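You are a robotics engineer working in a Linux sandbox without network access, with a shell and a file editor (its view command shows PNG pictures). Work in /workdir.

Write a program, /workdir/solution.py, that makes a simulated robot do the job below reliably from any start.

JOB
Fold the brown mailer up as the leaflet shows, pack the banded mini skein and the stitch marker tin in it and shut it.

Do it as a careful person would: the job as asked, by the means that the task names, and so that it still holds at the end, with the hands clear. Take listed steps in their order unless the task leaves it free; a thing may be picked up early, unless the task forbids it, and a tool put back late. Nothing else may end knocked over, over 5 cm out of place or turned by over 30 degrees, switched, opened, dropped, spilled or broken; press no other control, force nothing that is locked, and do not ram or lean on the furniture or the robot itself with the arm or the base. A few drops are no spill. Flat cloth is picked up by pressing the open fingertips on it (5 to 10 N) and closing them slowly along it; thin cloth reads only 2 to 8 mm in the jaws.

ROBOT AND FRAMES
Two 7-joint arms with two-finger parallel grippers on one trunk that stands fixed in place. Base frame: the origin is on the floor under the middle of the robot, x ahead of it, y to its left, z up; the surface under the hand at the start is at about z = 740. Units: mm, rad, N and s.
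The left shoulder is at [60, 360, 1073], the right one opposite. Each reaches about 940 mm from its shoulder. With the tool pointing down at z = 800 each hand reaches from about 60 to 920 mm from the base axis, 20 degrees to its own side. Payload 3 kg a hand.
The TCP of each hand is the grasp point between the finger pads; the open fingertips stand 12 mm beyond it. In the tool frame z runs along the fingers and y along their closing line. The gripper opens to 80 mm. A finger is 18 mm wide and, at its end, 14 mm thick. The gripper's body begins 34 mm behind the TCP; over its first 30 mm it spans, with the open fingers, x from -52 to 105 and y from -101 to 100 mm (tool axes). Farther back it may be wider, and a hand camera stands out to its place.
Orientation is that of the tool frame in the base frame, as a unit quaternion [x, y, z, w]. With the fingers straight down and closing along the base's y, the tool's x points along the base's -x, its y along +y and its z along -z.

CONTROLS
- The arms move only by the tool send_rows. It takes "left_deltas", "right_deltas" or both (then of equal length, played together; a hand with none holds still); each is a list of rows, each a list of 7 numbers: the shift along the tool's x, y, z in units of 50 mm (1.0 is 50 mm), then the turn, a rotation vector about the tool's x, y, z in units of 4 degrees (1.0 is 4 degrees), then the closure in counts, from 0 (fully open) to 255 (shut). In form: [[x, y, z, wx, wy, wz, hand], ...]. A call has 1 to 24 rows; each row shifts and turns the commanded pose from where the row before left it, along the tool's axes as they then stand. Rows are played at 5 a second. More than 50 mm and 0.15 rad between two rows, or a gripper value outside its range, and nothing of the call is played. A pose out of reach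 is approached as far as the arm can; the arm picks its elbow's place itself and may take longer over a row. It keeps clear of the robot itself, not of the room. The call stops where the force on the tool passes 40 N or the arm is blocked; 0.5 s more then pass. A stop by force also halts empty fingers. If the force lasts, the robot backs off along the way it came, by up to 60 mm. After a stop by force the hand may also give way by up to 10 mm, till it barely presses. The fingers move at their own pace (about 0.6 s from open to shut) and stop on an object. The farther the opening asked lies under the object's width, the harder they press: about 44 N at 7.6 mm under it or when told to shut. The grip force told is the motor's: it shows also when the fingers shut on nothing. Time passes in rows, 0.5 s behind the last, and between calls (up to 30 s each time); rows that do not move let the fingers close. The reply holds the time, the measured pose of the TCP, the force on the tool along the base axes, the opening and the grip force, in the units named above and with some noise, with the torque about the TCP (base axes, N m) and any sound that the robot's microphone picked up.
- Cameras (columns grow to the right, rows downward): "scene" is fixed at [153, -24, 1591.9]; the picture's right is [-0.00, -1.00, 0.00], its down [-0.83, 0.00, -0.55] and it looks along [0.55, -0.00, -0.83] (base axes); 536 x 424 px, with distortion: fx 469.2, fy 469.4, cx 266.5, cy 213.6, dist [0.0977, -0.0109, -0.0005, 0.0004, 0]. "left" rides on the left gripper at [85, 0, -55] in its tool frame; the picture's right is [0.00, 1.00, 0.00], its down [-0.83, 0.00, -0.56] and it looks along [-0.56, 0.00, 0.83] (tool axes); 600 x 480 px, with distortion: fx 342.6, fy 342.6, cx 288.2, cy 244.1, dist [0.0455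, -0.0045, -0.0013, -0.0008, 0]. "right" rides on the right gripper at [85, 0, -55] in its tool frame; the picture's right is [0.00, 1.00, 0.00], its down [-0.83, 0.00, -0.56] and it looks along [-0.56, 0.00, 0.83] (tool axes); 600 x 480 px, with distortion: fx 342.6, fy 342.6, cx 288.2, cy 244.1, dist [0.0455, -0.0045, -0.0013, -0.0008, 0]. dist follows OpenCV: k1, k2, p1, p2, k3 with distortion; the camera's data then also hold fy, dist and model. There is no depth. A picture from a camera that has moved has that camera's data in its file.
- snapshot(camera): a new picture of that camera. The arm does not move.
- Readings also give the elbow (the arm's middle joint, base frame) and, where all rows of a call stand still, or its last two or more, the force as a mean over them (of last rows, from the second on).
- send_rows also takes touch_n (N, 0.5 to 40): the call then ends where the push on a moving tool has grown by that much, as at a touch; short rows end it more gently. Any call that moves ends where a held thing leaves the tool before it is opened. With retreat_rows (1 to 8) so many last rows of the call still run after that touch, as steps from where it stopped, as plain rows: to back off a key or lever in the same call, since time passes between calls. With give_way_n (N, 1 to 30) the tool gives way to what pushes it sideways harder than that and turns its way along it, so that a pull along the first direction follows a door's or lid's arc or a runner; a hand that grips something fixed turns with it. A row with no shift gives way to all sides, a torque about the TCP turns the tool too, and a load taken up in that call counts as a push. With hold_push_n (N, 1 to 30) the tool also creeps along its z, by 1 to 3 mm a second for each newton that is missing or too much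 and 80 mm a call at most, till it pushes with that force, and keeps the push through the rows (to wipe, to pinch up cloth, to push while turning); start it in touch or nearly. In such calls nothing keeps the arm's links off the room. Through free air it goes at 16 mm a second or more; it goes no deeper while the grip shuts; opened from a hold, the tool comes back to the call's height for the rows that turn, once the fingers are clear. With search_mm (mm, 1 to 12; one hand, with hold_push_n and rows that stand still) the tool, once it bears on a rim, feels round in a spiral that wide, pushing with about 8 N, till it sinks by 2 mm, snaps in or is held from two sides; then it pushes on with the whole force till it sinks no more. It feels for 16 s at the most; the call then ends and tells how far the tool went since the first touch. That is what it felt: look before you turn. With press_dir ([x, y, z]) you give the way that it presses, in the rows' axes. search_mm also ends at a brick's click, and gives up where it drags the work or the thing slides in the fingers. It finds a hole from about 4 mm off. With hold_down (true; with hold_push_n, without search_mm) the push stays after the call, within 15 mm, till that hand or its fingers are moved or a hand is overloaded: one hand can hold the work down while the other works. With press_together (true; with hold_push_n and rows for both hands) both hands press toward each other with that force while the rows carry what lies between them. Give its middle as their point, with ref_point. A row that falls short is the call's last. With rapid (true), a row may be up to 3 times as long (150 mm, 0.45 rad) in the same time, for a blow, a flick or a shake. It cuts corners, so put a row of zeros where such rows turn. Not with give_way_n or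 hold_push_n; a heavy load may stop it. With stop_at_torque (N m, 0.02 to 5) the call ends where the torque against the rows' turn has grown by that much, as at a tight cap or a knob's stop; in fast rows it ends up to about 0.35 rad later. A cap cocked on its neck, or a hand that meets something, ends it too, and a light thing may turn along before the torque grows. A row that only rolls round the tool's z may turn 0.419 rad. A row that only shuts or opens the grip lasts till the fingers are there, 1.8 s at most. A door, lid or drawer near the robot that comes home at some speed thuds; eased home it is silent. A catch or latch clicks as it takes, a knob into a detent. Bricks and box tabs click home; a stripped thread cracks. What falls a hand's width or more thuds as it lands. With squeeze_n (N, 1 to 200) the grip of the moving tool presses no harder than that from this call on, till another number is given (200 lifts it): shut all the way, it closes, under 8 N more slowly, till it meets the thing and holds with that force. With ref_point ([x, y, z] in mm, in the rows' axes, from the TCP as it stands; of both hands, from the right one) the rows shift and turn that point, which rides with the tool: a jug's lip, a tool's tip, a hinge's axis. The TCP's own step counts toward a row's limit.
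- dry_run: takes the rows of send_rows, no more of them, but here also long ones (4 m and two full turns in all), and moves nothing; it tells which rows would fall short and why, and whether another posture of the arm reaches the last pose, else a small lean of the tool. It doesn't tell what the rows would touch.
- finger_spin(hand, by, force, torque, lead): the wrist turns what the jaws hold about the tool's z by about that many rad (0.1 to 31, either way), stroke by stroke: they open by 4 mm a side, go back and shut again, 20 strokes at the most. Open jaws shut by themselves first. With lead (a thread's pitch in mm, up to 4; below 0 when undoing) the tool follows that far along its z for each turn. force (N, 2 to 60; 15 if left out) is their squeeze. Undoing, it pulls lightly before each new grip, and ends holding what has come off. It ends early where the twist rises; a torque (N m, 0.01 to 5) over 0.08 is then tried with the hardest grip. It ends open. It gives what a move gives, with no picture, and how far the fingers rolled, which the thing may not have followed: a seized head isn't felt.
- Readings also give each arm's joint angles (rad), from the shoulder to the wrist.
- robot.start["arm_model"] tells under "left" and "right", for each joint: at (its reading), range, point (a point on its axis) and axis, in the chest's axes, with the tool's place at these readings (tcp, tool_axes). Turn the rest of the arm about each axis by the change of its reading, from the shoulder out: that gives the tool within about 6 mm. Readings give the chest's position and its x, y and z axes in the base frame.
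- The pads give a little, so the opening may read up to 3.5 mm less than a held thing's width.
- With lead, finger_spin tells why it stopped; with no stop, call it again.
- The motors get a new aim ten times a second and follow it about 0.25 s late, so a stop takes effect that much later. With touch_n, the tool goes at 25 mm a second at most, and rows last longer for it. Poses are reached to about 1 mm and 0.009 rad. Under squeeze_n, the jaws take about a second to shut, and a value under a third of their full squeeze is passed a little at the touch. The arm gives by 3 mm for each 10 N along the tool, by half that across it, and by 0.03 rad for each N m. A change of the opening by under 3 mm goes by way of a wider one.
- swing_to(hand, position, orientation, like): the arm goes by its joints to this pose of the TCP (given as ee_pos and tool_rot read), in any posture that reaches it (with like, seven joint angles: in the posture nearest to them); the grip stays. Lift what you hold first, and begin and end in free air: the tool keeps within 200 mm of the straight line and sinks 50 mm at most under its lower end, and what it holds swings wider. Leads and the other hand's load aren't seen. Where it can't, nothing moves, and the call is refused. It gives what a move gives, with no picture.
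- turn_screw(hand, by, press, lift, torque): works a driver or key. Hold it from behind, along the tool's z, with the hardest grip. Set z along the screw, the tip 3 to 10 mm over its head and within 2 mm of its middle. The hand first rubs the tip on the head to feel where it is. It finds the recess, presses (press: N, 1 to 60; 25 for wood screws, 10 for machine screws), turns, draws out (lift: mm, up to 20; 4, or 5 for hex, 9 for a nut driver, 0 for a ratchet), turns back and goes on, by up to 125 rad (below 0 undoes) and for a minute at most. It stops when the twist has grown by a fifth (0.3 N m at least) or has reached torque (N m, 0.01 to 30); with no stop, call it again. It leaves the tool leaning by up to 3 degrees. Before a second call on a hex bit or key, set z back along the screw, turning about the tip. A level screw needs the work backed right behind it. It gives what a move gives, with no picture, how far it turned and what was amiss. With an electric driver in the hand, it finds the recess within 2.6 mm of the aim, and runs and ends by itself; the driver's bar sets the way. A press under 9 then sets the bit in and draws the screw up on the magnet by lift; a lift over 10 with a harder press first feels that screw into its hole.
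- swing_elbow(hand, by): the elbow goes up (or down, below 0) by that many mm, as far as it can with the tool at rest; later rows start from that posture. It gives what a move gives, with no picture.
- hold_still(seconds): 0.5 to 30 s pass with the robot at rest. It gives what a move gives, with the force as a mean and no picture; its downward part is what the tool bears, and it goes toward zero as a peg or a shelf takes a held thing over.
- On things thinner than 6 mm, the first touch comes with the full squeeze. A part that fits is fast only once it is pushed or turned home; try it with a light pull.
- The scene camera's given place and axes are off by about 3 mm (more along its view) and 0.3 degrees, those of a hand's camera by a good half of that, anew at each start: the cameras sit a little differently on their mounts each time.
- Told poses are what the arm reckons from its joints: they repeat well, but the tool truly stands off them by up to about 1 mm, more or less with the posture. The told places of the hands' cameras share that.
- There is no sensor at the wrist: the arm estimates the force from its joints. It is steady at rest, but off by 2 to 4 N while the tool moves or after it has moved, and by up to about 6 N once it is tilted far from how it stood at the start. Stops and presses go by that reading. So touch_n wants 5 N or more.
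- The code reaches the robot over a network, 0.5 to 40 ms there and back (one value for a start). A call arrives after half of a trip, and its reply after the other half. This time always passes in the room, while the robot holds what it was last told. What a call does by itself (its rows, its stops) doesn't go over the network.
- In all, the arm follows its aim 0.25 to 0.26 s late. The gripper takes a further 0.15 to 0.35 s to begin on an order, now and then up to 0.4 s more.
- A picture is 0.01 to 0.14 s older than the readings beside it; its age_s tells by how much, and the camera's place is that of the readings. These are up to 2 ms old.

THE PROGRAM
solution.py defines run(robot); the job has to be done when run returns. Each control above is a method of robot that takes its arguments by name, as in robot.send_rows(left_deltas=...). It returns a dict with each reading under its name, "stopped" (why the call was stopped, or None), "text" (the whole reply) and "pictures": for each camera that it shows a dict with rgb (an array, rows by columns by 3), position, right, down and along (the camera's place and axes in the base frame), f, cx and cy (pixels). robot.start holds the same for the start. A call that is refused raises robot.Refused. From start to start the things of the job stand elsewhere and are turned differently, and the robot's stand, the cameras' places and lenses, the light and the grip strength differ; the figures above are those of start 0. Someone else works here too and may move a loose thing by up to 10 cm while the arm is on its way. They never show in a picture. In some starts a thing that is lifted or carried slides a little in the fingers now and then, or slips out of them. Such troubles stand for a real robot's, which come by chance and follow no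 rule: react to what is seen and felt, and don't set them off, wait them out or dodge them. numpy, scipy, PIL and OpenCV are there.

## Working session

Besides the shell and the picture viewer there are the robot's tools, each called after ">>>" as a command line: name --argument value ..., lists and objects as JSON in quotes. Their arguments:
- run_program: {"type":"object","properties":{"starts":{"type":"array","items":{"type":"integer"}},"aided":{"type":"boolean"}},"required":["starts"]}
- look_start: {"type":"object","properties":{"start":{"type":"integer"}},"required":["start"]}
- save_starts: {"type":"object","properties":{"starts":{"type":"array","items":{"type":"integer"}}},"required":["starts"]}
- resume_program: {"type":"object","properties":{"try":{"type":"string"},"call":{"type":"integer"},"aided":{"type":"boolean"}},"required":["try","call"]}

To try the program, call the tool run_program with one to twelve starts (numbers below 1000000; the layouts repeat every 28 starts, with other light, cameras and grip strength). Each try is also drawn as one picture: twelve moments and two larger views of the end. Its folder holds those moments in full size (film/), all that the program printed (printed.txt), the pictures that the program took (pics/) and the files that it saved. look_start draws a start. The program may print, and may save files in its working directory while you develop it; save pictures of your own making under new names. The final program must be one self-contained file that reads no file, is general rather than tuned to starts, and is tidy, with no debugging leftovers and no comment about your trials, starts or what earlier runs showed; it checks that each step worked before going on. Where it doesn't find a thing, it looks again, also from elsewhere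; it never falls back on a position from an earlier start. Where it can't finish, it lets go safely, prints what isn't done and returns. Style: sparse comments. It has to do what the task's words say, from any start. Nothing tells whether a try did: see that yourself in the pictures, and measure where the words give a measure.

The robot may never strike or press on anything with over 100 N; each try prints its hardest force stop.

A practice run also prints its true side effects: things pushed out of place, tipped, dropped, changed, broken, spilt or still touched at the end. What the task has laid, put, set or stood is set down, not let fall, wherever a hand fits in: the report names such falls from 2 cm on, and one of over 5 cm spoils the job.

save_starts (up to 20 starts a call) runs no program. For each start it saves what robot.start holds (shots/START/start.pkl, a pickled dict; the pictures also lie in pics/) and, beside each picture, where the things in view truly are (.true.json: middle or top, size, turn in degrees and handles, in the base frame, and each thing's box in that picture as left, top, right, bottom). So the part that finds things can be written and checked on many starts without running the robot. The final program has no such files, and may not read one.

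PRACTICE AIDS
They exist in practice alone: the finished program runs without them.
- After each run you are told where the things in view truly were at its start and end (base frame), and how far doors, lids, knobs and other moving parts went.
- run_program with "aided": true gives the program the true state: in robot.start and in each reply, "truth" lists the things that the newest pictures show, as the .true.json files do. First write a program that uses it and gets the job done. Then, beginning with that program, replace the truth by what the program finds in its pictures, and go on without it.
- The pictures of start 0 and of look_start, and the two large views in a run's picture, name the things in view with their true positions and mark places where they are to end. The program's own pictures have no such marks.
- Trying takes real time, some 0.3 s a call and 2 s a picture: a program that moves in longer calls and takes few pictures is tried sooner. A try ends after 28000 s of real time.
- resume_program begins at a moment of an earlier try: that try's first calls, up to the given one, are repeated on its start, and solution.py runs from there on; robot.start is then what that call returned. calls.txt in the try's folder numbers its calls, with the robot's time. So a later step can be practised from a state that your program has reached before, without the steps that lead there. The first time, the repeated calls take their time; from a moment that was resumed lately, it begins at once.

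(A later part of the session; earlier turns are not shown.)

```bash
cd /workdir/dev; cat base.py; cat job.py
```

```text
import itertools
import re
from contextlib import suppress
from functools import partial

import numpy as np
import cv2
from scipy.optimize import least_squares
from scipy.spatial.transform import Rotation as Rot

A = np.array
UP = A([0., 0., 1.])
HANDS = ('left', 'right')
SIDE = {'left': -1, 'right': 1}
OTHER = {'left': 'right', 'right': 'left'}
SHOULDER = {'left': A([60, 360, 1073.]), 'right': A([60, -360, 1073.])}
TIP, TABLE = 12., 740.
EASY = [.12, .3, .09, 2., 0., .9, -.8]


class Trouble(Exception):
    pass


def unit(v):
    v = A(v, float)
    return v / np.linalg.norm(v)


def rot(axis, deg):
    return Rot.from_euler(axis, deg, degrees=True).as_matrix()


def sin(deg):
    return np.sin(np.radians(deg))


def cos(deg):
    return np.cos(np.radians(deg))


def wrap(deg):
    return (deg + 180) % 360 - 180


def down(heading, lean=0):
    """Fingers down, camera toward the heading; the wrist leans toward the camera's side."""
    return rot('z', heading) @ rot('y', lean) @ np.diag([1., -1., -1.])


class Place:
    """A frame on the table; with side = -1 its x axis is mirrored."""

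    def __init__(self, origin, yaw, side=1):
        self.o, self.yaw, self.side = A(origin, float), yaw, side
        self.R = rot('z', yaw) @ np.diag([side, 1., 1.])

    def of(self, hand):
        return Place(self.o, self.yaw, SIDE[hand])

    def at(self, p, R, gap=None, ref=(0, 0, TIP)):
        """The hand pose that puts the tool point ref at p."""
        tcp = self.o + self.R @ (A(p, float) - R @ A(ref, float))
        return tcp, self.R @ R @ np.diag([1., self.side, 1.]), gap

    def world(self, p):
        return self.o + A(p, float) @ self.R.T

    def local(self, P):
        return (A(P, float) - self.o) @ self.R


def heading_of(R):
    return np.degrees(np.arctan2(R[0, 1], -R[1, 1]))


def twist(h, pose):
    """How far the wrist is rolled from the middle of its range, which ends at about 160 degrees."""
    x, y, _ = pose[0] - SHOULDER[h]
    return wrap(heading_of(pose[1]) - np.degrees(np.arctan2(y, x)) + 134 * SIDE[h])


def stretch(h, pose):
    """The distance from the shoulder to the wrist, which can be from about 220 to 718."""
    wrist = (pose[0] - SHOULDER[h]) @ pose[1] - [0, 0, 207]
    return np.hypot(np.hypot(*wrist[:2]) - 88, wrist[2])


class Mirrored:
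    """The robot as seen in a mirror along its middle, for work on its left side."""
    FLIPS = {'deltas': [1, -1, 1, -1, 1, -1, 1], 'tool_rot': [-1, 1, -1, 1], 'orientation': [-1, 1, -1, 1],
             **dict.fromkeys(('ee_pos', 'elbow', 'position', 'press_dir', 'wrist_force', 'mean force'), [1, -1, 1])}

    def __init__(self, robot, readings):
        self.robot, self.Refused, self.start = robot, robot.Refused, self.flip(readings)

    def __getattr__(self, name):
        return lambda **args: self.flip(getattr(self.robot, name)(**self.flip(args)))

    def flip(self, values):
        out = {}
        for key, value in values.items():
            hand, _, rest = key.partition('_')
            kind, key = (rest, OTHER[hand] + '_' + rest) if hand in HANDS else (key, key)
            if kind in self.FLIPS:
                value = [[v * f for v, f in zip(row, self.FLIPS[kind])] for row in value] if kind == 'deltas' else (A(value) * self.FLIPS[kind]).tolist()
            elif kind in ('hand', 'camera'):
                value = OTHER[value]
            elif kind == 'pictures':
                value = {OTHER.get(name, name): {**shot, **{k: A(shot[k]) * [1, -1, 1] for k in ('position', 'right', 'down', 'along')}}
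                         for name, shot in value.items()}
            out[key] = value
        return out


class Arms:
    def __init__(self, robot):
        self.robot = robot
        self.last = robot.start
        self.gap = {h: float(robot.start[h + '_width']) for h in HANDS}
        self.aim = {h: self.pose(h) for h in HANDS}
        self.clicks = 0

    def pose(self, h):
        return A(self.last[h + '_ee_pos'], float), Rot.from_quat(self.last[h + '_tool_rot']).as_matrix()

    def point(self, h, ref=(0, 0, TIP)):
        p, R = self.pose(h)
        return p + R @ A(ref, float)

    def force(self, h):
        return A(self.last.get(h + '_mean force', self.last[h + '_wrist_force']), float)

    def width(self, h):
        return self.last[h + '_width']

    def note(self, reply):
        self.last = reply
        self.clicks += str(reply.get('heard')).count('click')

    def wait(self, seconds):
        self.note(self.robot.hold_still(seconds=seconds))

    def move(self, h, *poses, **opts):
        return self.play({h: poses}, **opts)

    def shift(self, h, by, gap=None, **opts):
        p, R = self.aim[h]
        return self.move(h, (p + by, R, gap), **opts)

    def sync(self, h):
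        self.aim[h] = (self.pose(h)[0], self.aim[h][1])

    def leave(self, h, *poses, **opts):
        """Moves out into free air, where the measured pose tells the commanded one."""
        self.move(h, *poses, **opts)
        if np.linalg.norm(self.pose(h)[0] - self.aim[h][0]) > 1.5:
            self.wait(.5)
            self.sync(h)

    def feel_table(self, h):
        """Lowers the fingertips from just above the table and tells at what height they meet it."""
        self.shift(h, UP * (TABLE - 4.5 - self.point(h)[2]), step=.4, touch_n=6)
        reached = self.point(h)[2] - TABLE
        height = reached if reached > -2 else .2
        self.move(h, (self.pose(h)[0] + UP * (height + 1.5 - reached), self.aim[h][1], None), step=2)
        self.sync(h)
        return height

    def settle(self, h):
        """Brings the arm into its easy posture, with the hand where it is."""
        p, R = self.aim[h]
        with suppress(self.robot.Refused):
            self.note(self.robot.swing_to(hand=h, position=p.tolist(), orientation=Rot.from_matrix(R).as_quat().tolist(), like=EASY))

    def travel(self, goals, height=0, **opts):
        """Goes up, across at no less than that height of the fingertips, and down, turning each wrist within its range."""
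        paths = {}
        for h, (p, R, gap) in goals.items():
            p0, R0 = self.aim[h]
            a, b = (A([*q[:2], max(q[2], TABLE + TIP + height)]) for q in (p0, p))
            turn, about = heading_of(R) - heading_of(R0), twist(h, (p, R)) - twist(h, (p0, R0))
            turn = about + wrap(turn - about)
            lean = Rot.from_matrix((rot('z', turn) @ R0).T @ R).as_rotvec()
            paths[h] = [(a + (b - a) * t, rot('z', turn * t) @ R0 @ Rot.from_rotvec(lean * t).as_matrix(), gap if t else None)
                        for t in np.linspace(0, 1, 4)] + [(p, R, gap)]
        self.play(paths, **opts)

    def snapshot(self, h):
        return self.robot.snapshot(camera=h)['pictures'][h], self.last

    def jaws(self, h, gap, **opts):
        self.move(h, *[(*self.aim[h], gap)] * 2, **opts)
        return self.width(h)

    def play(self, paths, step=40., turn=8.4, carry=False, **opts):
        """Moves the hands through their lists of (position, rotation, gap); tells whether a touch ended it."""
        rows = self.subdivide(paths, step, turn)
        while rows:
            part, rows, before = rows[:24], rows[24:], dict(self.aim)
            deltas = {h + '_deltas': [self.row(h, *r[h]) for r in part] for h in paths}
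            self.note(self.robot.send_rows(**deltas, **opts))
            why = self.last['stopped'] or ''
            short = [v for k, v in self.last.items() if 'out of reach' in k]
            if 'as much as was asked' in why and not short:
                for h in paths:
                    self.aim[h] = self.nearest(h, [before[h]] + [r[h][:2] for r in part])
                return True
            if not (why or short):
                continue
            for h in HANDS if why else paths:
                self.aim[h] = self.pose(h)
            if 'touch_n' in opts and 'force on the tool' in why:
                return True
            if short or carry or 'left the tool' not in why:
                raise Trouble(why or 'out of reach: %s' % short[0])
            done = re.search(r'row (\d+)', why)
            rest = (part[int(done[1]):] if done else []) + rows or part[-1:]
            rows = self.subdivide({h: [r[h] for r in rest] for h in paths}, step, turn)
        return False

    def subdivide(self, paths, step, turn):
        now = {h: (*self.aim[h], self.gap[h]) for h in paths}
        rows = []
        for goals in zip(*paths.values()):
            legs = {h: (p - now[h][0], Rot.from_matrix(now[h][1].T @ R).as_rotvec(), now[h][2] if g is None else g)
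                    for h, (p, R, g) in zip(paths, goals)}
            size = max(max(np.linalg.norm(d) / step, np.degrees(np.linalg.norm(w)) / turn) for d, w, _ in legs.values())
            n = max(1, int(np.ceil(size - 1e-6)))
            rows += [{h: (now[h][0] + d * k / n, now[h][1] @ Rot.from_rotvec(w * k / n).as_matrix(), g)
                      for h, (d, w, g) in legs.items()} for k in range(1, n + 1)]
            now = rows[-1]
        return rows

    def row(self, h, p, R, gap):
        p0, R0 = self.aim[h]
        self.aim[h], self.gap[h] = (p, R), gap
        turn = np.degrees(Rot.from_matrix(R0.T @ R).as_rotvec())
        return [*map(float, R0.T @ (p - p0) / 50), *map(float, turn / 4), int(np.clip(round(255 - gap * 255 / 80), 0, 255))]

    def nearest(self, h, line):
        here, spots = self.pose(h)[0], []
        for (a, _), (b, R) in zip(line, line[1:]):
            t = np.clip((here - a) @ (b - a) / max((b - a) @ (b - a), 1e-9), 0, 1)
            spots.append((a + t * (b - a), R))
        return min(spots, key=lambda s: np.linalg.norm(s[0] - here))

class Job:
    def __init__(self, robot):
        self.a, self.cameras = Arms(robot), {h: Camera() for h in HANDS}
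        self.mailer = self.plan = self.seen = self.load = self.task = None
        self.things, self.mirror, self.let_in, self.lid_home, self.bad_grips = {}, 1, set(), False, []

    @property
    def M(self):
        return self.mailer.place()

    def chooser(self, box=None):
        return Chooser(self.plan, self.things, self.bad_grips, box)

    def views(self, *hands, zoom=1):
        return [View(*self.a.snapshot(h), self.cameras[h], zoom) for h in hands or HANDS]

    def overview(self):
        """Yields ever more pictures of the table from high above."""
        a, shots = self.a, []
        for stops in ([(690, 80, 250), (410, 115, 285)], [(560, 320, 240), (560, -180, 240)]):
            for x, y, apart in stops:
                a.travel({h: Place([x, self.mirror * y, TABLE], 0).at([0, -SIDE[h] * apart, 380], down(180, -11), 80) for h in HANDS}, 280)
                shots += [(h, a.snapshot(h)) for h in HANDS]
            for h in () if self.plan else HANDS:
                self.cameras[h].white = colour_cast([s[0]['rgb'] for k, s in shots if k == h])
            yield [View(*s, self.cameras[h]) for h, s in shots]

    def survey(self):
        for views in self.overview():
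            self.mailer, self.things = find_blank(views), {name: T for name in WIDTH if (T := find_thing(name, views))}
            if self.mailer and len(self.things) == 2:
                break
        else:
            raise Trouble('the flat mailer, the skein or the tin is not in sight')
        middle = self.M.world(grid(PIVOT, 70, 7, 3))
        for camera in self.cameras.values():
            seen = np.concatenate([v.sample(v.tan, middle)[v.sample(v.clear, middle) > .99] for v in views if v.camera is camera])
            camera.card *= np.median(seen) / .14 if len(seen) > 20 else 1
        self.plan = Plan(Table(views, self.mailer, self.things), self.M, (1, -1) if self.mirror > 0 else (1,))
        if self.plan.work.side < 0:
            self.a, self.mirror = Arms(Mirrored(self.a.robot, self.a.last)), -1
            self.cameras = {OTHER[h]: camera for h, camera in self.cameras.items()}
            self.survey()

    def stand_by(self, *hands):
        self.a.travel({h: Place([430, -430 * SIDE[h], TABLE], 0).at([0, 0, 290], down(-150 * SIDE[h])) for h in hands}, 280)
        for h in hands:
            self.a.settle(h)

    def search(self, name):
        """Looks for a thing that has gone astray; tells whether it lies outside the box."""
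        found = next(filter(None, (find_thing(name, views) for views in self.overview())), None)
        if found and (np.abs(self.M.local(found.o)[:2]) < [95, 56]).all():
            self.let_in.add(name)
        elif found:
            self.things[name] = found
        self.look()
        return name in self.things

    def take(self, name, h, grip, height):
        a, T, (tips, R) = self.a, self.things.pop(name), grip
        self.stand_by(OTHER[h])
        self.bad_grips.append(T.at(tips, R))
        a.travel({h: T.at(tips + [0, 0, 55 + 160 * over(0, R[2, 0])], R, 80)}, height)
        seen = find_thing(name, self.views(h), T.o, 150)
        if not seen:
            raise Trouble('the %s is no longer there' % name)
        seen = Place(seen.o, T.yaw + (name == 'skein') * wrap(2 * (seen.yaw - T.yaw)) / 2)
        if np.linalg.norm(seen.o - T.o) > 15 or abs(seen.yaw - T.yaw) > 15:
            self.things[name] = seen
            raise Trouble('the %s was moved' % name)
        a.move(h, seen.at(tips + [0, 0, 30], R, WIDTH[name] + 14))
        if a.move(h, seen.at(tips, R), step=3, touch_n=9):
            raise Trouble('the fingers met something beside the %s' % name)
        a.move(h, *[seen.at(tips - [0, 0, 10 * abs(R[2, 1])], R, 0)] * 7, squeeze_n=20)
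        self.load = name, h, a.aim[h]
        a.shift(h, UP * 15, step=8, carry=True)
        self.check_load()
        self.bad_grips.pop()

    def check_load(self):
        name, h, _ = self.load
        if not WIDTH[name] * (.2 if name == 'skein' else .85) < self.a.width(h) < WIDTH[name] + 8:
            self.load = None
            raise Trouble('the %s is not in the fingers' % name)

    def set_down(self, p, R, height, spare=20, nudge=0):
        a, (name, h, _) = self.a, self.load
        a.travel({h: (p + UP * 25, R, None)}, height, step=25, carry=True)
        self.check_load()
        a.move(h, (p, R, None), step=3, touch_n=9, carry=True)
        self.load = None
        if np.any(nudge):
            a.shift(h, nudge + UP, step=3)
        a.jaws(h, 0, squeeze_n=1)
        a.jaws(h, WIDTH[name] + spare, squeeze_n=200)
        a.leave(h, (a.aim[h][0] + UP * 25, R, None))

    def put_by(self, name, box=None):
        h, grip, spot = self.chooser(box).parking(name)
        self.take(name, h, grip, 270 if box else 130)
        self.set_down(*spot.at(*grip)[:2], 270 if box else 42)
        self.things[name] = spot

    def slide(self, way):
        """Cages the flat blank between both hands and slides it as far along the way as they reach; returns the rest of the way."""
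        a, (n, pair) = self.a, best_stroke(way)
        if n < 2:
            raise Trouble('the blank is out of reach')

        def cage(*stops, **opts):
            return a.play({h: [notch(W, pair[h], clear, floor[h] + z) for W, clear, z in stops] for h in HANDS}, **opts)
        self.stand_by(*HANDS)
        a.travel({h: notch(way[0], pair[h], 8, 40) for h in HANDS}, 130)
        seen = self.mailer.fit(self.views(zoom=.4), dict(x=5, y=5, yaw=2))
        M, floor = seen.place(), dict.fromkeys(HANDS, 0)
        if seen.share < .6 or np.linalg.norm(M.o - way[0].o) > 15:
            raise Trouble('the blank is not where it was')
        cage((M, 8, 32), (M, 8, 8), step=10)
        cage((M, 8, 4), step=2)
        floor = {h: a.feel_table(h) for h in HANDS}
        cage((M, 8, 1), step=.6)
        cage((M, 1.5, 1), step=3)
        for i in range(1, n, 6):
            if cage(*[(W, 1.5, 1) for W in way[i:min(i + 6, n)]], step=20, touch_n=20):
                n = 1 + np.argmin([sum(np.linalg.norm(notch(W, pair[h], 1.5, 1)[0] - a.pose(h)[0]) for h in HANDS) for W in way[:n]])
                a.aim = {h: a.pose(h) for h in HANDS}
                break
            for h in HANDS:
                a.sync(h)
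        cage((way[n - 1], 8, 5), (way[n - 1], 8, 60))
        self.mailer = self.mailer.but(pose_of(way[n - 1]))
        return way[n - 1:]

    def bring(self):
        """Clears the way and slides the blank to where the hands reach all round it."""
        self.survey()
        for name in WIDTH:
            if self.chooser().in_the_way(name):
                self.put_by(name)
        way = self.plan.way
        for _ in range(8):
            if len(way) > 1:
                way = self.slide(way)
        self.look()
        if np.linalg.norm(self.M.o - way[-1].o) > 15 or abs(wrap(self.M.yaw - way[-1].yaw)) > 6:
            raise Trouble('the blank did not follow the hands')
        for spot, heading in (([190, 150, 230], 65), ([190, 40, 150], -65)):
            self.a.travel({h: self.M.of(h).at(spot, down(heading), 80) for h in HANDS})
            self.seen += self.views()
        self.mailer = calibrate(self.mailer, self.seen)

    def look(self, aim=(), hands=HANDS):
        """Looks at the mailer from the side; aim holds what the last moves should have made of it."""
        a, M = self.a, self.M

        def post(h, turn):
            sides = np.arange(np.interp(M.o[0], [380, 500], [25, -20]), 61, 5) + turn
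            posts = [M.of(h).at([200 * cos(side), 200 * sin(side), 270 + turn], down(side, 15), 80) for side in sides]
            return next((p for p in posts if stretch(h, p) > 265), posts[-1])
        for turn, stray in ((0, 1), (25, 3), (12, 6)):
            with suppress(Trouble):
                a.travel({h: post(h, turn) for h in hands})
            for h in hands:
                a.settle(h)
            self.seen = self.views(*hands)
            found = self.mailer.follow(self.seen, dict(aim), stray)
            if found.share > .6:
                self.mailer = found
                return
        raise Trouble('the mailer cannot be made out in the pictures')

    def share_inside(self, name, spot, half):
        points = self.M.world(grid(spot, half, 2, 20))
        return max(np.mean(TINT[name](v.sample(v.rgb, points)) * (np.abs(self.M.local(points)[..., 1]) < 50)) for v in self.seen)

    def packed(self, name):
        return self.share_inside(name, (0, 0), 80) > .01 or name not in self.things and not self.search(name) and name in self.let_in

    def start_walls(self):
        Folder(self.a).start_walls(self.M, self.mailer['front'], self.mailer['tuck'])

    def walls(self):
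        f, raised = Folder(self.a), self.mailer['back'] > 30
        if raised:
            f.prop_front(self.M)
        else:
            f.fold_front(self.M)
            f.pull_back(self.M)
        f.fold_back(self.M, 95 if raised else 156)

    def ears(self, h):
        f, M = Folder(self.a), self.plan.work
        f.hold_front(OTHER[h], self.M, M)
        self.mailer = self.mailer.but(pose_of(M))
        f.fold_ears(h, M)
        f.drop_front(OTHER[h], M)

    def start_sides(self):
        Folder(self.a).start_sides(self.M, {h: self.mailer[h + ' inner'] for h in HANDS})

    def side(self, h):
        f, M = Folder(self.a), self.plan.work
        f.hold_front(OTHER[h], self.M, M, 45)
        self.mailer = self.mailer.but(pose_of(M))
        if self.mailer[h + ' outer'] < 30:
            f.raise_side(h, M)
        f.roll_side(h, M, self.mailer[OTHER[h] + ' outer'] < 75, self.mailer['lid'])
        self.mailer = self.mailer.but({h + ' ' + part: 90 for part in ('outer', 'top', 'inner', 'front ear', 'back ear')})

    def pack(self, name):
        self.plan.shrink_to(self.M)
        if name not in self.things and not self.search(name):
            raise Trouble('the %s is not in sight' % name)
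        a, M = self.a, self.M
        if self.chooser(M).picks(name, self.things[name], True)[0][0] > 30:
            self.put_by(name, M)
        _, h, (tips, R) = self.chooser(M).picks(name, self.things[name], True)[0]
        if name == 'skein':
            ahead = R[0, 0] * tips[0] < 0
            end, hold = h if ahead else OTHER[h], rot('x', 40) @ rot('y', 9) @ down(-22 if ahead else 158)
            spot, above, back = [-47, 13, 70], [-47, -7, 155], 0
        else:
            # The tin is pushed back, since the tuck flap needs the strip along the front wall.
            end, hold = min(HANDS, key=lambda k: self.share_inside('skein', (SIDE[k] * 65, 0), 40)), tilted(-12)
            spot, above, back = [39, -22, 17], [39, -18, 107], 14
        self.take(name, h, (tips, R), 270)
        a.travel({h: (M.world([SIDE[h] * 250, -50, 170]), M.of(end).at(spot, hold)[1], None)}, 160, step=25, carry=True)
        self.look(hands=[OTHER[h]])
        self.stand_by(OTHER[h])
        self.check_load()
        M = self.M.of(end)
        p, R, _ = M.at(spot, hold)
        a.move(h, M.at(above, hold), (p + UP * 25, R, None), step=20, carry=True)
        self.let_in.add(name)
        self.set_down(p, R, 0, 6, M.R @ [0, back, 0])
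        a.move(h, M.at(above, hold), (M.of(h).world([150, -110, 260]), R, None))
        a.settle(h)

    @property
    def lid(self):
        return self.mailer['lid'] + self.mailer['back'] - 90

    def crease(self):
        Closer(self.a).crease(self.M, self.lid, self.mailer['tuck'])

    def lower(self):
        Closer(self.a).lower(self.M, self.lid, self.mailer['left wing'])

    def shut(self):
        self.lid_home = Closer(self.a).tuck_in(self.M, self.lid)

    def let_go(self):
        """Sets down what is carried, opens both hands and lifts them clear."""
        a = self.a
        a.aim = {h: a.pose(h) for h in HANDS}
        if self.load:
            with suppress(Trouble):
                self.check_load()
                self.set_down(*self.load[2], 150)
        self.load = None
        for h in HANDS:
            with suppress(Trouble):
                a.jaws(h, min(a.width(h) + 24, 80), squeeze_n=200)
        for h in HANDS * 2:
            p, R = a.aim[h]
            if p[2] < TABLE + 270:
                p = p - 70 * R[:, 2]
                with suppress(Trouble):
                    a.leave(h, (p, R, None), (A([*p[:2], TABLE + 290]), R, None), step=15)

    def tried(self, action):
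        try:
            action()
            return True
        except Trouble as trouble:
            print('Hitch:', trouble)
            self.let_go()
            return False

    def steps(self):
        """Yields what is to be done, how, the crease angles that it should leave, and the test of it."""
        def past(angle, *creases):
            return lambda: all(self.mailer[c] > angle for c in creases)
        ears = {h: (h + ' front ear', h + ' back ear') for h in HANDS}
        yield 'lifting the front and back', self.start_walls, {'front': 20, 'tuck': 20}, past(LIFTED, 'front', 'tuck')
        yield ('folding the front and back', self.walls, {'front': 89, 'back': 80, 'lid': -8, 'tuck': 15, **dict.fromkeys(sum(ears.values(), ()), -13)},
               past(68, 'front', 'back'))
        for h in HANDS[::-1]:
            yield 'folding the ears in', partial(self.ears, h), {'back': 70, **dict(zip(ears[h], (93, 84)))}, past(68, *ears[h])
        yield 'lifting the sides', self.start_sides, {'left inner': 17, 'right inner': 17}, past(LIFTED, 'left inner', 'right inner')
        for h in HANDS[::-1]:
            yield ('locking the sides', partial(self.side, h), dict.fromkeys(('back', h + ' outer', h + ' top', h + ' inner'), 90),
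                   lambda: self.a.clicks and self.mailer[h + ' outer'] > 75)
        for name in WIDTH:
            yield 'packing the ' + name, partial(self.pack, name), {}, partial(self.packed, name)
        yield 'creasing the flaps of the lid', self.crease, {'tuck': 56, 'right wing': 92}, lambda: past(42, 'tuck')() and past(75, 'right wing')()
        yield 'lowering the lid', self.lower, {'lid': 32, 'left wing': 92}, lambda: self.lid > 15 and past(75, 'left wing')()
        yield 'shutting the lid', self.shut, {'lid': 94, 'tuck': 86}, lambda: self.lid_home and self.lid > 85

    def work(self):
        self.task = 'laying the blank out'
        if not any(self.tried(self.bring) for _ in range(6)):
            raise Trouble('it failed six times')
        for self.task, action, aim, done in self.steps():
            self.a.clicks = 0
            for _ in range(4):
                self.tried(action)
                self.look(aim)
                if done():
                    break
            else:
                raise Trouble('it failed four times')


def run(robot):
    job = Job(robot)
    try:
        job.work()
        print('The mailer is folded, packed and shut.')
    except (Trouble, robot.Refused) as trouble:
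        job.let_go()
        print('Not done: %s and all that follows it (%s).' % (job.task, trouble))
```

```bash
cd /workdir/dev; cat fold.py lid.py pack.py
```

```text
FRONT, BACK, LID, TUCK = -54., 54., 121., 225.5
LIFTED = 10
PIVOT = A([0, 41, 0.])
BLOCK_SIDE, CAMERA_SIDE = (-9, 0, TIP), (9, 0, TIP)


def tilted(deg):
    return rot('y', deg) @ down(270)


class Folder:
    def __init__(self, arms):
        self.a = arms

    def press(self, h, M, xy, R, force=18):
        a = self.a
        z = 3 + 9 * abs(R[2, 0])
        a.move(h, M.at([*xy, z + 12], R, 80), M.at([*xy, z + 4], R))
        if not a.move(h, M.at([*xy, z - 5], R), step=.8, touch_n=6):
            raise Trouble('no touch')
        p, R = a.aim[h]
        a.move(h, *[(p, R, None)] * 4, hold_push_n=force, hold_down=True, press_dir=list(map(float, -R[2])))
        a.sync(h)

    def let_go(self, h, by=(0, 0, 25)):
        self.a.shift(h, A(by, float))
        self.a.sync(h)

    def buckle(self, M, ends, raised, top=50, bite=2.2):
        """Lifts two opposite flaps off the table by their edges; ends maps a hand to (hinge, outward, length, R, face)."""
        a, floor = self.a, dict.fromkeys(HANDS, 6)

        def at(h, dr, angle=0, z=None):
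            hinge, out, length, R, face = ends[h]
            r = length + dr
            return M.at([*(A(hinge) + A(out) * r * cos(angle)), r * sin(angle) + (floor[h] if z is None else z)], R, 0, face)
        flat = [h for h in HANDS if raised[h] < LIFTED]
        a.play({h: [at(h, 9, 0, 60), at(h, 9, 0, 12), at(h, 9, 0, 4)] for h in HANDS})
        for h in flat:
            floor[h] = a.feel_table(h) + .4
        for h in flat:
            stop = {k: -ends[k][2] * (1 - cos(1.15 * raised[k])) - bite for k in HANDS}
            a.play({k: [at(k, d) for d in (9, 9, 6, 4, *np.linspace(2.5, stop[k], 9))] for k in HANDS})
            arc = top * A([.03, .08, .15, .23, .31, .4, .5, .6, .7, .8, .9, 1, 1, 1])
            a.move(h, *[at(h, -bite, t) for t in arc], at(h, 6, top), at(h, 12, 25), at(h, 9, 0, 6))
            floor[h], raised = 6, {**raised, h: 20}
        a.play({h: [at(h, 9), at(h, 12, 0, 45)] for h in HANDS})

    def start_walls(self, M, front, tuck):
        ends = {'left': ((-26, FRONT), (0, -1), 67.5, down(270), BLOCK_SIDE),
                'right': ((-26, TUCK), (0, 1), 58.5, down(270), CAMERA_SIDE)}
        self.a.play({'left': [M.at([-150, -140, 120], down(230), 0)], 'right': [M.at([80, 250, 120], down(300), 0)]})
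        self.buckle(M, ends, {'left': front, 'right': tuck})

    def pinch(self, h, squeeze=200):
        if not 1.2 < self.a.jaws(h, 0, squeeze_n=squeeze) < 5:
            raise Trouble('the card is not between the fingers')

    def scoop(self, h, at, angles, gap):
        """Stands a lifted flap up with one finger, brings the other finger to it and grips it."""
        self.a.move(h, *[at(t, gap) for t in angles], step=8)
        self.a.move(h, *[at(angles[-1], g) for g in range(gap - 6, 13, -6)])
        self.pinch(h, 15)

    def on_wall(self, h, M, angle, r=None):
        """The pose in which the left hand bears on the front wall, or the right on the back wall, at that angle."""
        out, r = SIDE[h], r or np.interp(angle, [30, 60, 160], [56, 60, 50])
        R = down(90 * out, np.interp(angle, [12, 45, 140, 160], [27, 42, 42, 23]))
        return M.at([-26, out * (54 + r * cos(angle) + 1.5 * sin(angle)), r * sin(angle) + 1.5 - 1.5 * cos(angle)], R, 0, BLOCK_SIDE)

    def fold_front(self, M):
        a = self.a
        R = down(90, 28)
        a.play({'right': [M.at([0, 200, 110], down(0), 80), M.at([22, 16, 60], R)],
                'left': [M.at([-26, -145, 40], down(270, 20)), self.on_wall('left', M, 7, 76)]})
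        self.press('right', M, (22, 16), R, 14)
        a.move('left', self.on_wall('left', M, 9, 64), self.on_wall('left', M, 12, 56), step=4)
        a.move('left', *[self.on_wall('left', M, t) for t in (*range(15, 45, 3), *range(45, 136, 9))])
        a.move('left', *[self.on_wall('left', M, t) for t in range(138, 157, 2)])
        self.let_go('right')

    def prop_front(self, M):
        self.a.move('left', M.at([-26, -145, 60], down(270, 20), 0), *[self.on_wall('left', M, t) for t in range(45, 96, 10)])

    def pull_back(self, M):
        a, x = self.a, -10
        G = down(0)
        a.move('right', M.at([x, 150, 60], down(90, 10), 70), M.at([x, 255, 70], G), M.at([x, 255, 6], G))
        self.scoop('right', lambda t, gap: M.at([x, TUCK + 61 * cos(t) - gap / 2, 60 * sin(t) - 15], G, gap), (21, 27, 33, 40, 50, 60, 72, 82), 70)
        path = []
        for back in range(0, 91, 5):
            lid = back + min(15, 8 + back)
            path.append(M.at([x, BACK + 67 * cos(back) + 104.5 * cos(lid), 45 + 67 * sin(back) + 104.5 * sin(lid)], G))
        a.move('right', *path[:8])
        a.move('right', *path[8:])
        a.wait(2)
        a.move('right', *path[:10:-1])
        a.jaws('right', 50)
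        a.shift('right', UP * 40)

    def fold_back(self, M, front):
        a, x = self.a, -26

        def both(*pairs):
            a.play({h: [self.on_wall(h, M, t[i]) for t in pairs] for i, h in enumerate(HANDS)})
        a.move('right', M.at([x, 230, 250], down(45), 0), M.at([x, 295, 190], down(90)), M.at([x, 295, 30], down(90)), M.at([x, 195, 25], down(90, 15)), M.at([x, 150, 25], down(90, 30)))
        a.move('right', *[self.on_wall('right', M, t) for t in (40, 50, 60, 70, 80, 90)], step=15)
        both((front, 95), (min(front, 135), 115), (125, 125), (118, 134))
        both(*[(118, t) for t in range(135, 144)])
        a.wait(6)
        both((115, 135), (112, 125), (105, 110), (95, 95), (80, 80), (65, 60), (55, 45))
        a.play({'left': [M.at([x, -115, 60], down(270, 30)), M.at([-80, -130, 110], down(240, 10))],
                'right': [M.at([x, 170, 35], down(90, 35)), M.at([200, 180, 70], down(60))]})

    def start_sides(self, M, raised):
        a = self.a
        a.play({h: [M.of(h).at([250, -20, 100], down(0), 0)] for h in HANDS})
        self.buckle(M, {h: ((SIDE[h] * 167.1, 0), (SIDE[h], 0), 64.5, down(90 - 90 * SIDE[h]), BLOCK_SIDE) for h in HANDS}, raised)

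    def hold_front(self, h, M, goal, x=30):
        """Grips the front wall and draws the mailer by it to the goal."""
        a, M = self.a, M.of(h)
        R = down(0, 22)
        a.move(h, M.at([x + 30, -110, 110], R, 36), M.at([x + 20, -62, 90], R), M.at([x, -60, 44], R), M.at([x, -54, 38], R))
        self.pinch(h)
        a.move(h, goal.of(h).at([x, -54, 38], R), step=12)

    def drop_front(self, h, M):
        a, M = self.a, M.of(h)
        a.jaws(h, 30)
        a.move(h, M.at([50, -58, 100], down(0, 22)), M.at([200, -90, 120], down(0)))

    def fold_ears(self, h, M):
        a, M = self.a, M.of(h)
        R = down(180, -55)
        way = [M.at([240, -80, 130], down(0), 56), M.at([240, -80, 130], down(270)), M.at([220, -20, 100], down(180, -20)), M.at([160, 20, 45], R)]
        a.move(h, *way, M.at([155, 46, 22], R))
        a.move(h, *[M.at([x, y, 18], R) for x, y in ((124, 46), (124, 14), (120, -6), (114, -20))], step=12)
        a.move(h, M.at([124, 0, 18], R), M.at([155, 0, 22], R), M.at([158, -100, 22], R, 0))
        a.move(h, *[M.at([x, -y, 18], R) for x, y in ((124, 100), (124, 55), (120, 35), (114, 22))], step=12)
        a.move(h, M.at([150, -20, 22], R))
        a.move(h, M.at([150, 0, 22], R, 80))
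        a.move(h, M.at([118, 0, 18], R), step=12)
        a.jaws(h, 30)
        a.move(h, M.at([72, 0, 18], R), step=8)
        a.jaws(h, 58)
        a.wait(5)
        a.jaws(h, 30)
        a.move(h, M.at([140, 0, 22], R), step=20)
        a.move(h, *way[::-1])

    def raise_side(self, h, M):
        a, M = self.a, M.of(h)
        G, outer = tilted(15), (0, -25, TIP)
        a.move(h, M.at([250, -20, 90], down(0), 50), M.at([245, -6, 70], G, 50, outer), M.at([245, -6, 5], G, 50, outer))
        self.scoop(h, lambda t, gap: M.at([167 + 63 * cos(t), -6, 63 * sin(t) - 13], G, gap, (0, -gap / 2, TIP)), (17, 24, 32, 40, 50, 60, 72), 50)
        path = []
        for wall in range(0, 91, 6):
            flap = np.interp(wall, [0, 90], [75, 88])
            top = (wall + flap) / 2
            path.append(M.at([93.3 + 67 * cos(wall) + 6.8 * cos(top) + 46 * cos(flap), -6,
                              2 + 67 * sin(wall) + 6.8 * sin(top) + 46 * sin(flap)], tilted(90 - flap)))
        a.move(h, *path[:8])
        a.move(h, *path[8:])
        a.wait(2)
        a.move(h, *path[:9:-1])
        a.jaws(h, 50, squeeze_n=200)
        a.shift(h, UP * 35)

    def roll_side(self, h, M, prop, lid):
        a, M = self.a, M.of(h)

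        def inner(x, z, tilt, gap):
            return M.at([x, -6, z], tilted(tilt), gap, (0, gap / 2, TIP))

        def outer(x, z, tilt, gap):
            return M.at([x, -6, z], tilted(tilt), gap, (0, -gap / 2, TIP))
        a.move(h, inner(215, 145, 20, 50), inner(215, 95, 20, 50), inner(185, 95, 20, 50))
        a.move(h, inner(140, 100, 20, 50), inner(108, 91, 20, 50), step=12)
        a.move(h, inner(92, 86, 20, 50), step=6)
        a.move(h, inner(76, 78, 20, 50), step=6)
        a.move(h, outer(96, 56, 20, 50), step=8)
        o, N, R = OTHER[h], M.of(OTHER[h]), down(0, 55)
        a.jaws(o, 30)
        a.leave(o, N.at([70, -58, 100], down(0, 22)), N.at([175, -30, 125], R, 80))
        if prop:
            a.move(o, N.at([175, 110, 125], R), N.at([120, 110, 118], R))
            a.move(o, N.at([120, 17 + 49.5 * np.tan(np.radians(2.5 - lid)), 118], R), step=4)
        a.move(h, outer(96, 45, 10, 46), outer(96, 32, 0, 42), step=8)
        a.move(h, outer(96, 30, 0, 28), step=3)
        a.move(h, M.at([90, -6, 29], tilted(0), 0), step=3, squeeze_n=200)
        for squeeze, ease in ((3, 4), (2, 4), (4, 0), (1, -8), (3, 0)):
            a.jaws(h, 0, squeeze_n=200)
            a.jaws(h, 0, squeeze_n=squeeze)
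            a.move(h, *[(*a.aim[h], None)] * 22, hold_push_n=30)
            home = a.clicks
            a.shift(h, UP * 10, step=3, touch_n=40)
            a.sync(h)
            if home:
                break
            if prop:
                a.shift(o, M.R @ [0, ease, 0])
        if not a.clicks:
            raise Trouble('the tabs did not click')
        a.jaws(h, 30, squeeze_n=200)
        a.leave(h, M.at([90, -6, 110], tilted(0)))
        a.move(h, M.at([200, -60, 120], down(315)))
        if prop:
            a.move(o, N.at([125, 50, 120], R), N.at([190, 50, 125], R), N.at([250, -20, 100], down(0)))

HINGE = A([0, 54, 68.5])


class Closer(Folder):
    def on_lid(self, h, M, lid, p, R, gap=None, ref=(0, 0, TIP)):
        """p and R are given as if the lid stood upright on its hinge."""
        return M.of(h).at(HINGE + rot('x', lid) @ A(p, float), rot('x', lid) @ R, gap, ref)

    def on_tuck(self, h, M, lid, tuck, off=0, gap=None):
        x, lean = (56, -65) if h == 'left' else (59, -80)
        p = A([x + off, 0, 104.5]) + rot('x', tuck) @ [0, 0, 30]
        return self.on_lid(h, M, lid, p, rot('x', tuck) @ down(180, lean), gap)

    def way_to_tuck(self, h, M):
        M = M.of(h)
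        return [M.at([240, 0, 170], down(0), 44), M.at([230, 0, 200], down(270)), M.at([210, 50, 200], down(180, -20))]

    def take_tuck(self, h, M, lid, tuck):
        self.a.move(h, *self.way_to_tuck(h, M), *[self.on_tuck(h, M, lid, tuck, d) for d in (110, 0)])
        self.pinch(h)

    def drop_tuck(self, h, M, lid, tuck):
        self.a.jaws(h, 30)
        self.a.leave(h, self.on_tuck(h, M, lid, tuck, 110))
        self.a.move(h, *self.way_to_tuck(h, M)[::-1])

    def fold_wing(self, h, M, lid):
        a, R = self.a, down(0, 75)

        def push(wing, r=50):
            p = A([82.2, 0, 66]) + rot('z', -wing) @ [r - 14 * (wing > 90), 1.5, 0]
            return self.on_lid(h, M, lid, p, R, 50, (-9, 25 + 14 * (wing <= 90), TIP))

        def pinch(x, gap):
            return self.on_lid(h, M, lid, [x, 1.5, 66], R, gap, (-9, -gap / 2, TIP))
        a.move(h, push(-10, 100), push(-20))
        a.move(h, *[push(w) for w in range(-10, 111, 6)])
        a.move(h, pinch(56, 40), step=4)
        a.move(h, *[pinch(x, g) for x, g in zip(np.linspace(54, 48, 7), np.linspace(36.6, 16.5, 7)) for _ in 'ab'])
        a.wait(5)
        a.move(h, *[pinch(x, g) for x, g in zip(np.linspace(48, 54, 5), np.linspace(20, 40, 5)) for _ in 'ab'])
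        a.move(h, pinch(95, 40), step=8)
        a.leave(h, pinch(190, 40))

    def crease(self, M, lid, tuck):
        a = self.a

        def wing(off, gap):
            return self.on_lid('right', M, lid, [117 + off, 0, 58], down(0, 75), gap)
        if tuck > 42:
            self.take_tuck('left', M, lid, 56)
        else:
            a.move('right', wing(80, 60), wing(0, 60))
            self.pinch('right')
            self.take_tuck('left', M, lid, tuck)
            a.move('left', *[self.on_tuck('left', M, lid, t) for t in np.linspace(tuck, 102, 16)])
            a.wait(5)
            a.move('left', *[self.on_tuck('left', M, lid, t) for t in np.linspace(96, 56, 6)])
            a.jaws('right', 40)
            a.leave('right', wing(60, 40))
        self.fold_wing('right', M, lid)
        self.drop_tuck('left', M, lid, 56)

    def lower(self, M, lid, wing):
        a = self.a
        self.take_tuck('right', M, lid, 56)
        if wing < 75:
            self.fold_wing('left', M, lid)
        a.move('right', *[self.on_tuck('right', M, t, 56) for t in np.linspace(lid, 55, 20)])
        a.wait(5)
        a.move('right', *[self.on_tuck('right', M, t, 56) for t in np.linspace(50, 34, 5)])
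        self.drop_tuck('right', M, 34, 56)

    def tuck_in(self, M, lid):
        """Guides the tuck flap behind the front wall and presses the lid down; tells whether it went all the way."""
        a = self.a

        def push(lid, tuck, off=0):
            return M.at(HINGE + rot('x', lid) @ ([-15, 0, 104.5] + rot('x', tuck) @ [0, 1.5 + off, 34]), down(270, 25), 0, BLOCK_SIDE)

        def cap(lid, off=0):
            rear, along = A([25, 56.5 + off, 58 + off]), rot('x', lid) @ UP
            d = HINGE + rot('x', lid) @ [25, 1.5, 0] - [25, 56.5, 58]
            d += along * (np.sqrt(76 ** 2 - d @ d + (d @ along) ** 2) - d @ along)
            return M.at(rear, rot('x', -np.degrees(np.arctan2(d[2], -d[1]))) @ down(0), 76, (0, -38, TIP))

        def both(*stops):
            a.play({'left': [push(*s) for s in stops], 'right': [cap(s[0] - max(0, 100 - s[1]) / 6) for s in stops]})
        if lid < 70:
            a.play({'right': [M.at([170, 130, 150], down(0), 76), cap(28, 40), cap(28)],
                    'left': [M.at([-170, -50, 190], down(225, 15), 0), M.at([-70, -55, 200], down(270, 25)), push(31, 55, 20)]})
            both((31, 55, 8), (32, 55), (36, 57), (40, 60), (44, 64), *[(48, t) for t in range(70, 115, 4)])
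            both(*[(t, 114) for t in range(50, 62, 2)], (63, 112), (65, 110), (67, 108))
            a.move('left', push(67, 100, 6), push(60, 90, 30), M.at([-150, -100, 150], down(240, 10)))
        else:
            a.move('right', M.at([170, 130, 150], down(0), 76), cap(70, 60), cap(70, 10))
        a.move('right', *[cap(t) for t in np.arange(68, 92.1, 1.2)])
        a.wait(10)
        home = a.force('right')[2] < 12
        a.move('right', cap(85), cap(70, 10), cap(70, 60))
        return home

WIDTH = {'skein': 35, 'tin': 48}
BODY = {'skein': corners((-38, 0, 38), (0,), (-17,)), 'tin': A([(0, 0, -17.)])}


def grips(name, packing):
    """Ways to hold a thing, as fingertips and rotation in its own frame, each with a cost."""
    if name == 'tin':
        return [(0, A([0, 0, -8. if packing else -12]), down(heading)) for heading in range(0, 360, 15)]
    holds = [(36, 22, 0)] if packing else [(0, 0, 0)] + list(itertools.product((40,), (0, 15, 25, 35), range(-20, 21, 5)))
    out = []
    for (off, lean, roll), end, camera in itertools.product(holds, (0, 180), (0, 180)):
        if lean < 25 or not camera:
            tips = [-off, 0, -14 + 9 * sin(lean) + 33 * abs(sin(roll))]
            R = rot('x', roll) @ rot('y', -lean) @ down(camera)
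            out.append((.1 * off + .1 * lean + abs(roll), rot('z', end) @ tips, rot('z', end) @ R))
    return out


class Chooser:
    """Chooses how to take the skein or the tin, and where to put it by."""

    def __init__(self, plan, things, bad_grips, box):
        self.plan, self.table, self.things, self.bad_grips, self.box = plan, plan.table, things, bad_grips, box

    def awkward(self, name, h, pose, box=None):
        points, reach = hand_points(pose, WIDTH[name] + 20), stretch(h, pose)
        cost = (.02 * abs(reach - 480) + .3 * over(reach, 690) + 10 * over(reach, 712) + over(270, reach) + .02 * abs(twist(h, pose)) + 3 * over(abs(twist(h, pose)), 140)
                + 2 * over(8, self.table.room(points)).max() + .1 * over(SIDE[h] * pose[0][1], 0))
        low = points[points[:, 2] < TABLE + 48] * [1, 1, 0] + UP * TABLE
        cost += 3 * over(20, self.table.room(low)).max()
        cost += 15 * sum(np.linalg.norm(p - pose[0]) < 25 and np.trace(R.T @ pose[1]) > 2.75 for p, R, _ in self.bad_grips)
        for other, T in self.things.items():
            if other != name:
                cost += 3 * over(WIDTH[other] / 2 + 10, np.linalg.norm(points[:8, None, :2] - T.world(BODY[other])[:, :2], axis=2)).max()
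        if box:
            local = box.local(points)
            for middle, half in (((0, 0, 0), (110, 70, 85)), ((0, 85, 150), (165, 60, 105))):
                cost += 3 * over((A(half) - np.abs(local - middle)).min(1), 0).max()
        return cost

    def picks(self, name, T, packing=False):
        box = self.box or packing and self.plan.work
        return sorted(((cost + self.awkward(name, h, T.at(*grip), box), h, grip) for h in HANDS for cost, *grip in grips(name, packing)), key=lambda c: c[0])

    def clearance(self, name, places):
        """How well the thing would lie out of the way, and on the table, at these places."""
        t, points = self.table, A([T.world(BODY[name]) for T in places])
        gaps = [sample(self.plan.free, t.pixel(points)), t.room(points) + 10, t.margin(points) - 10, sample(t.bare, t.pixel(points)) + 10]
        gaps += [np.linalg.norm(points - p, axis=2) - 45 for other, T in self.things.items() if other != name for p in T.world(BODY[other])]
        return A(gaps).min(2) - WIDTH[name] / 2

    def in_the_way(self, name):
        return self.clearance(name, [self.things[name]])[0, 0] < 10

    def parking(self, name):
        T, (_, h, grip) = self.things[name], self.picks(name, self.things[name])[0]
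        spots = grid((550, 50), 560, 16, T.o[2]).reshape(-1, 3)
        spots = spots[(self.table.margin(spots) > 30) & (np.abs(np.linalg.norm((spots - SHOULDER[h])[:, :2], axis=1) - 540) < 280)]
        places = [Place(p, yaw) for p in spots for yaw in T.yaw + np.arange(0, 360, 45 if name == 'skein' else 90)]
        gaps = self.clearance(name, places)
        costs = 4 * over(20, gaps.min(0)) + .2 * over(50, gaps).sum(0) + [.05 * np.linalg.norm(P.o - T.o) + .03 * abs(wrap(P.yaw - T.yaw)) for P in places]
        best = np.inf, None
        for i in np.argsort(costs):
            cost = costs[i] + (self.awkward(name, h, places[i].at(*grip)) if costs[i] < best[0] else 0)
            if cost < best[0]:
                best = min(best, (cost + over(self.picks(name, places[i], True)[0][0], 15), places[i]), key=lambda c: c[0])
        self.cost = best[0]
        return h, grip, best[1]
```

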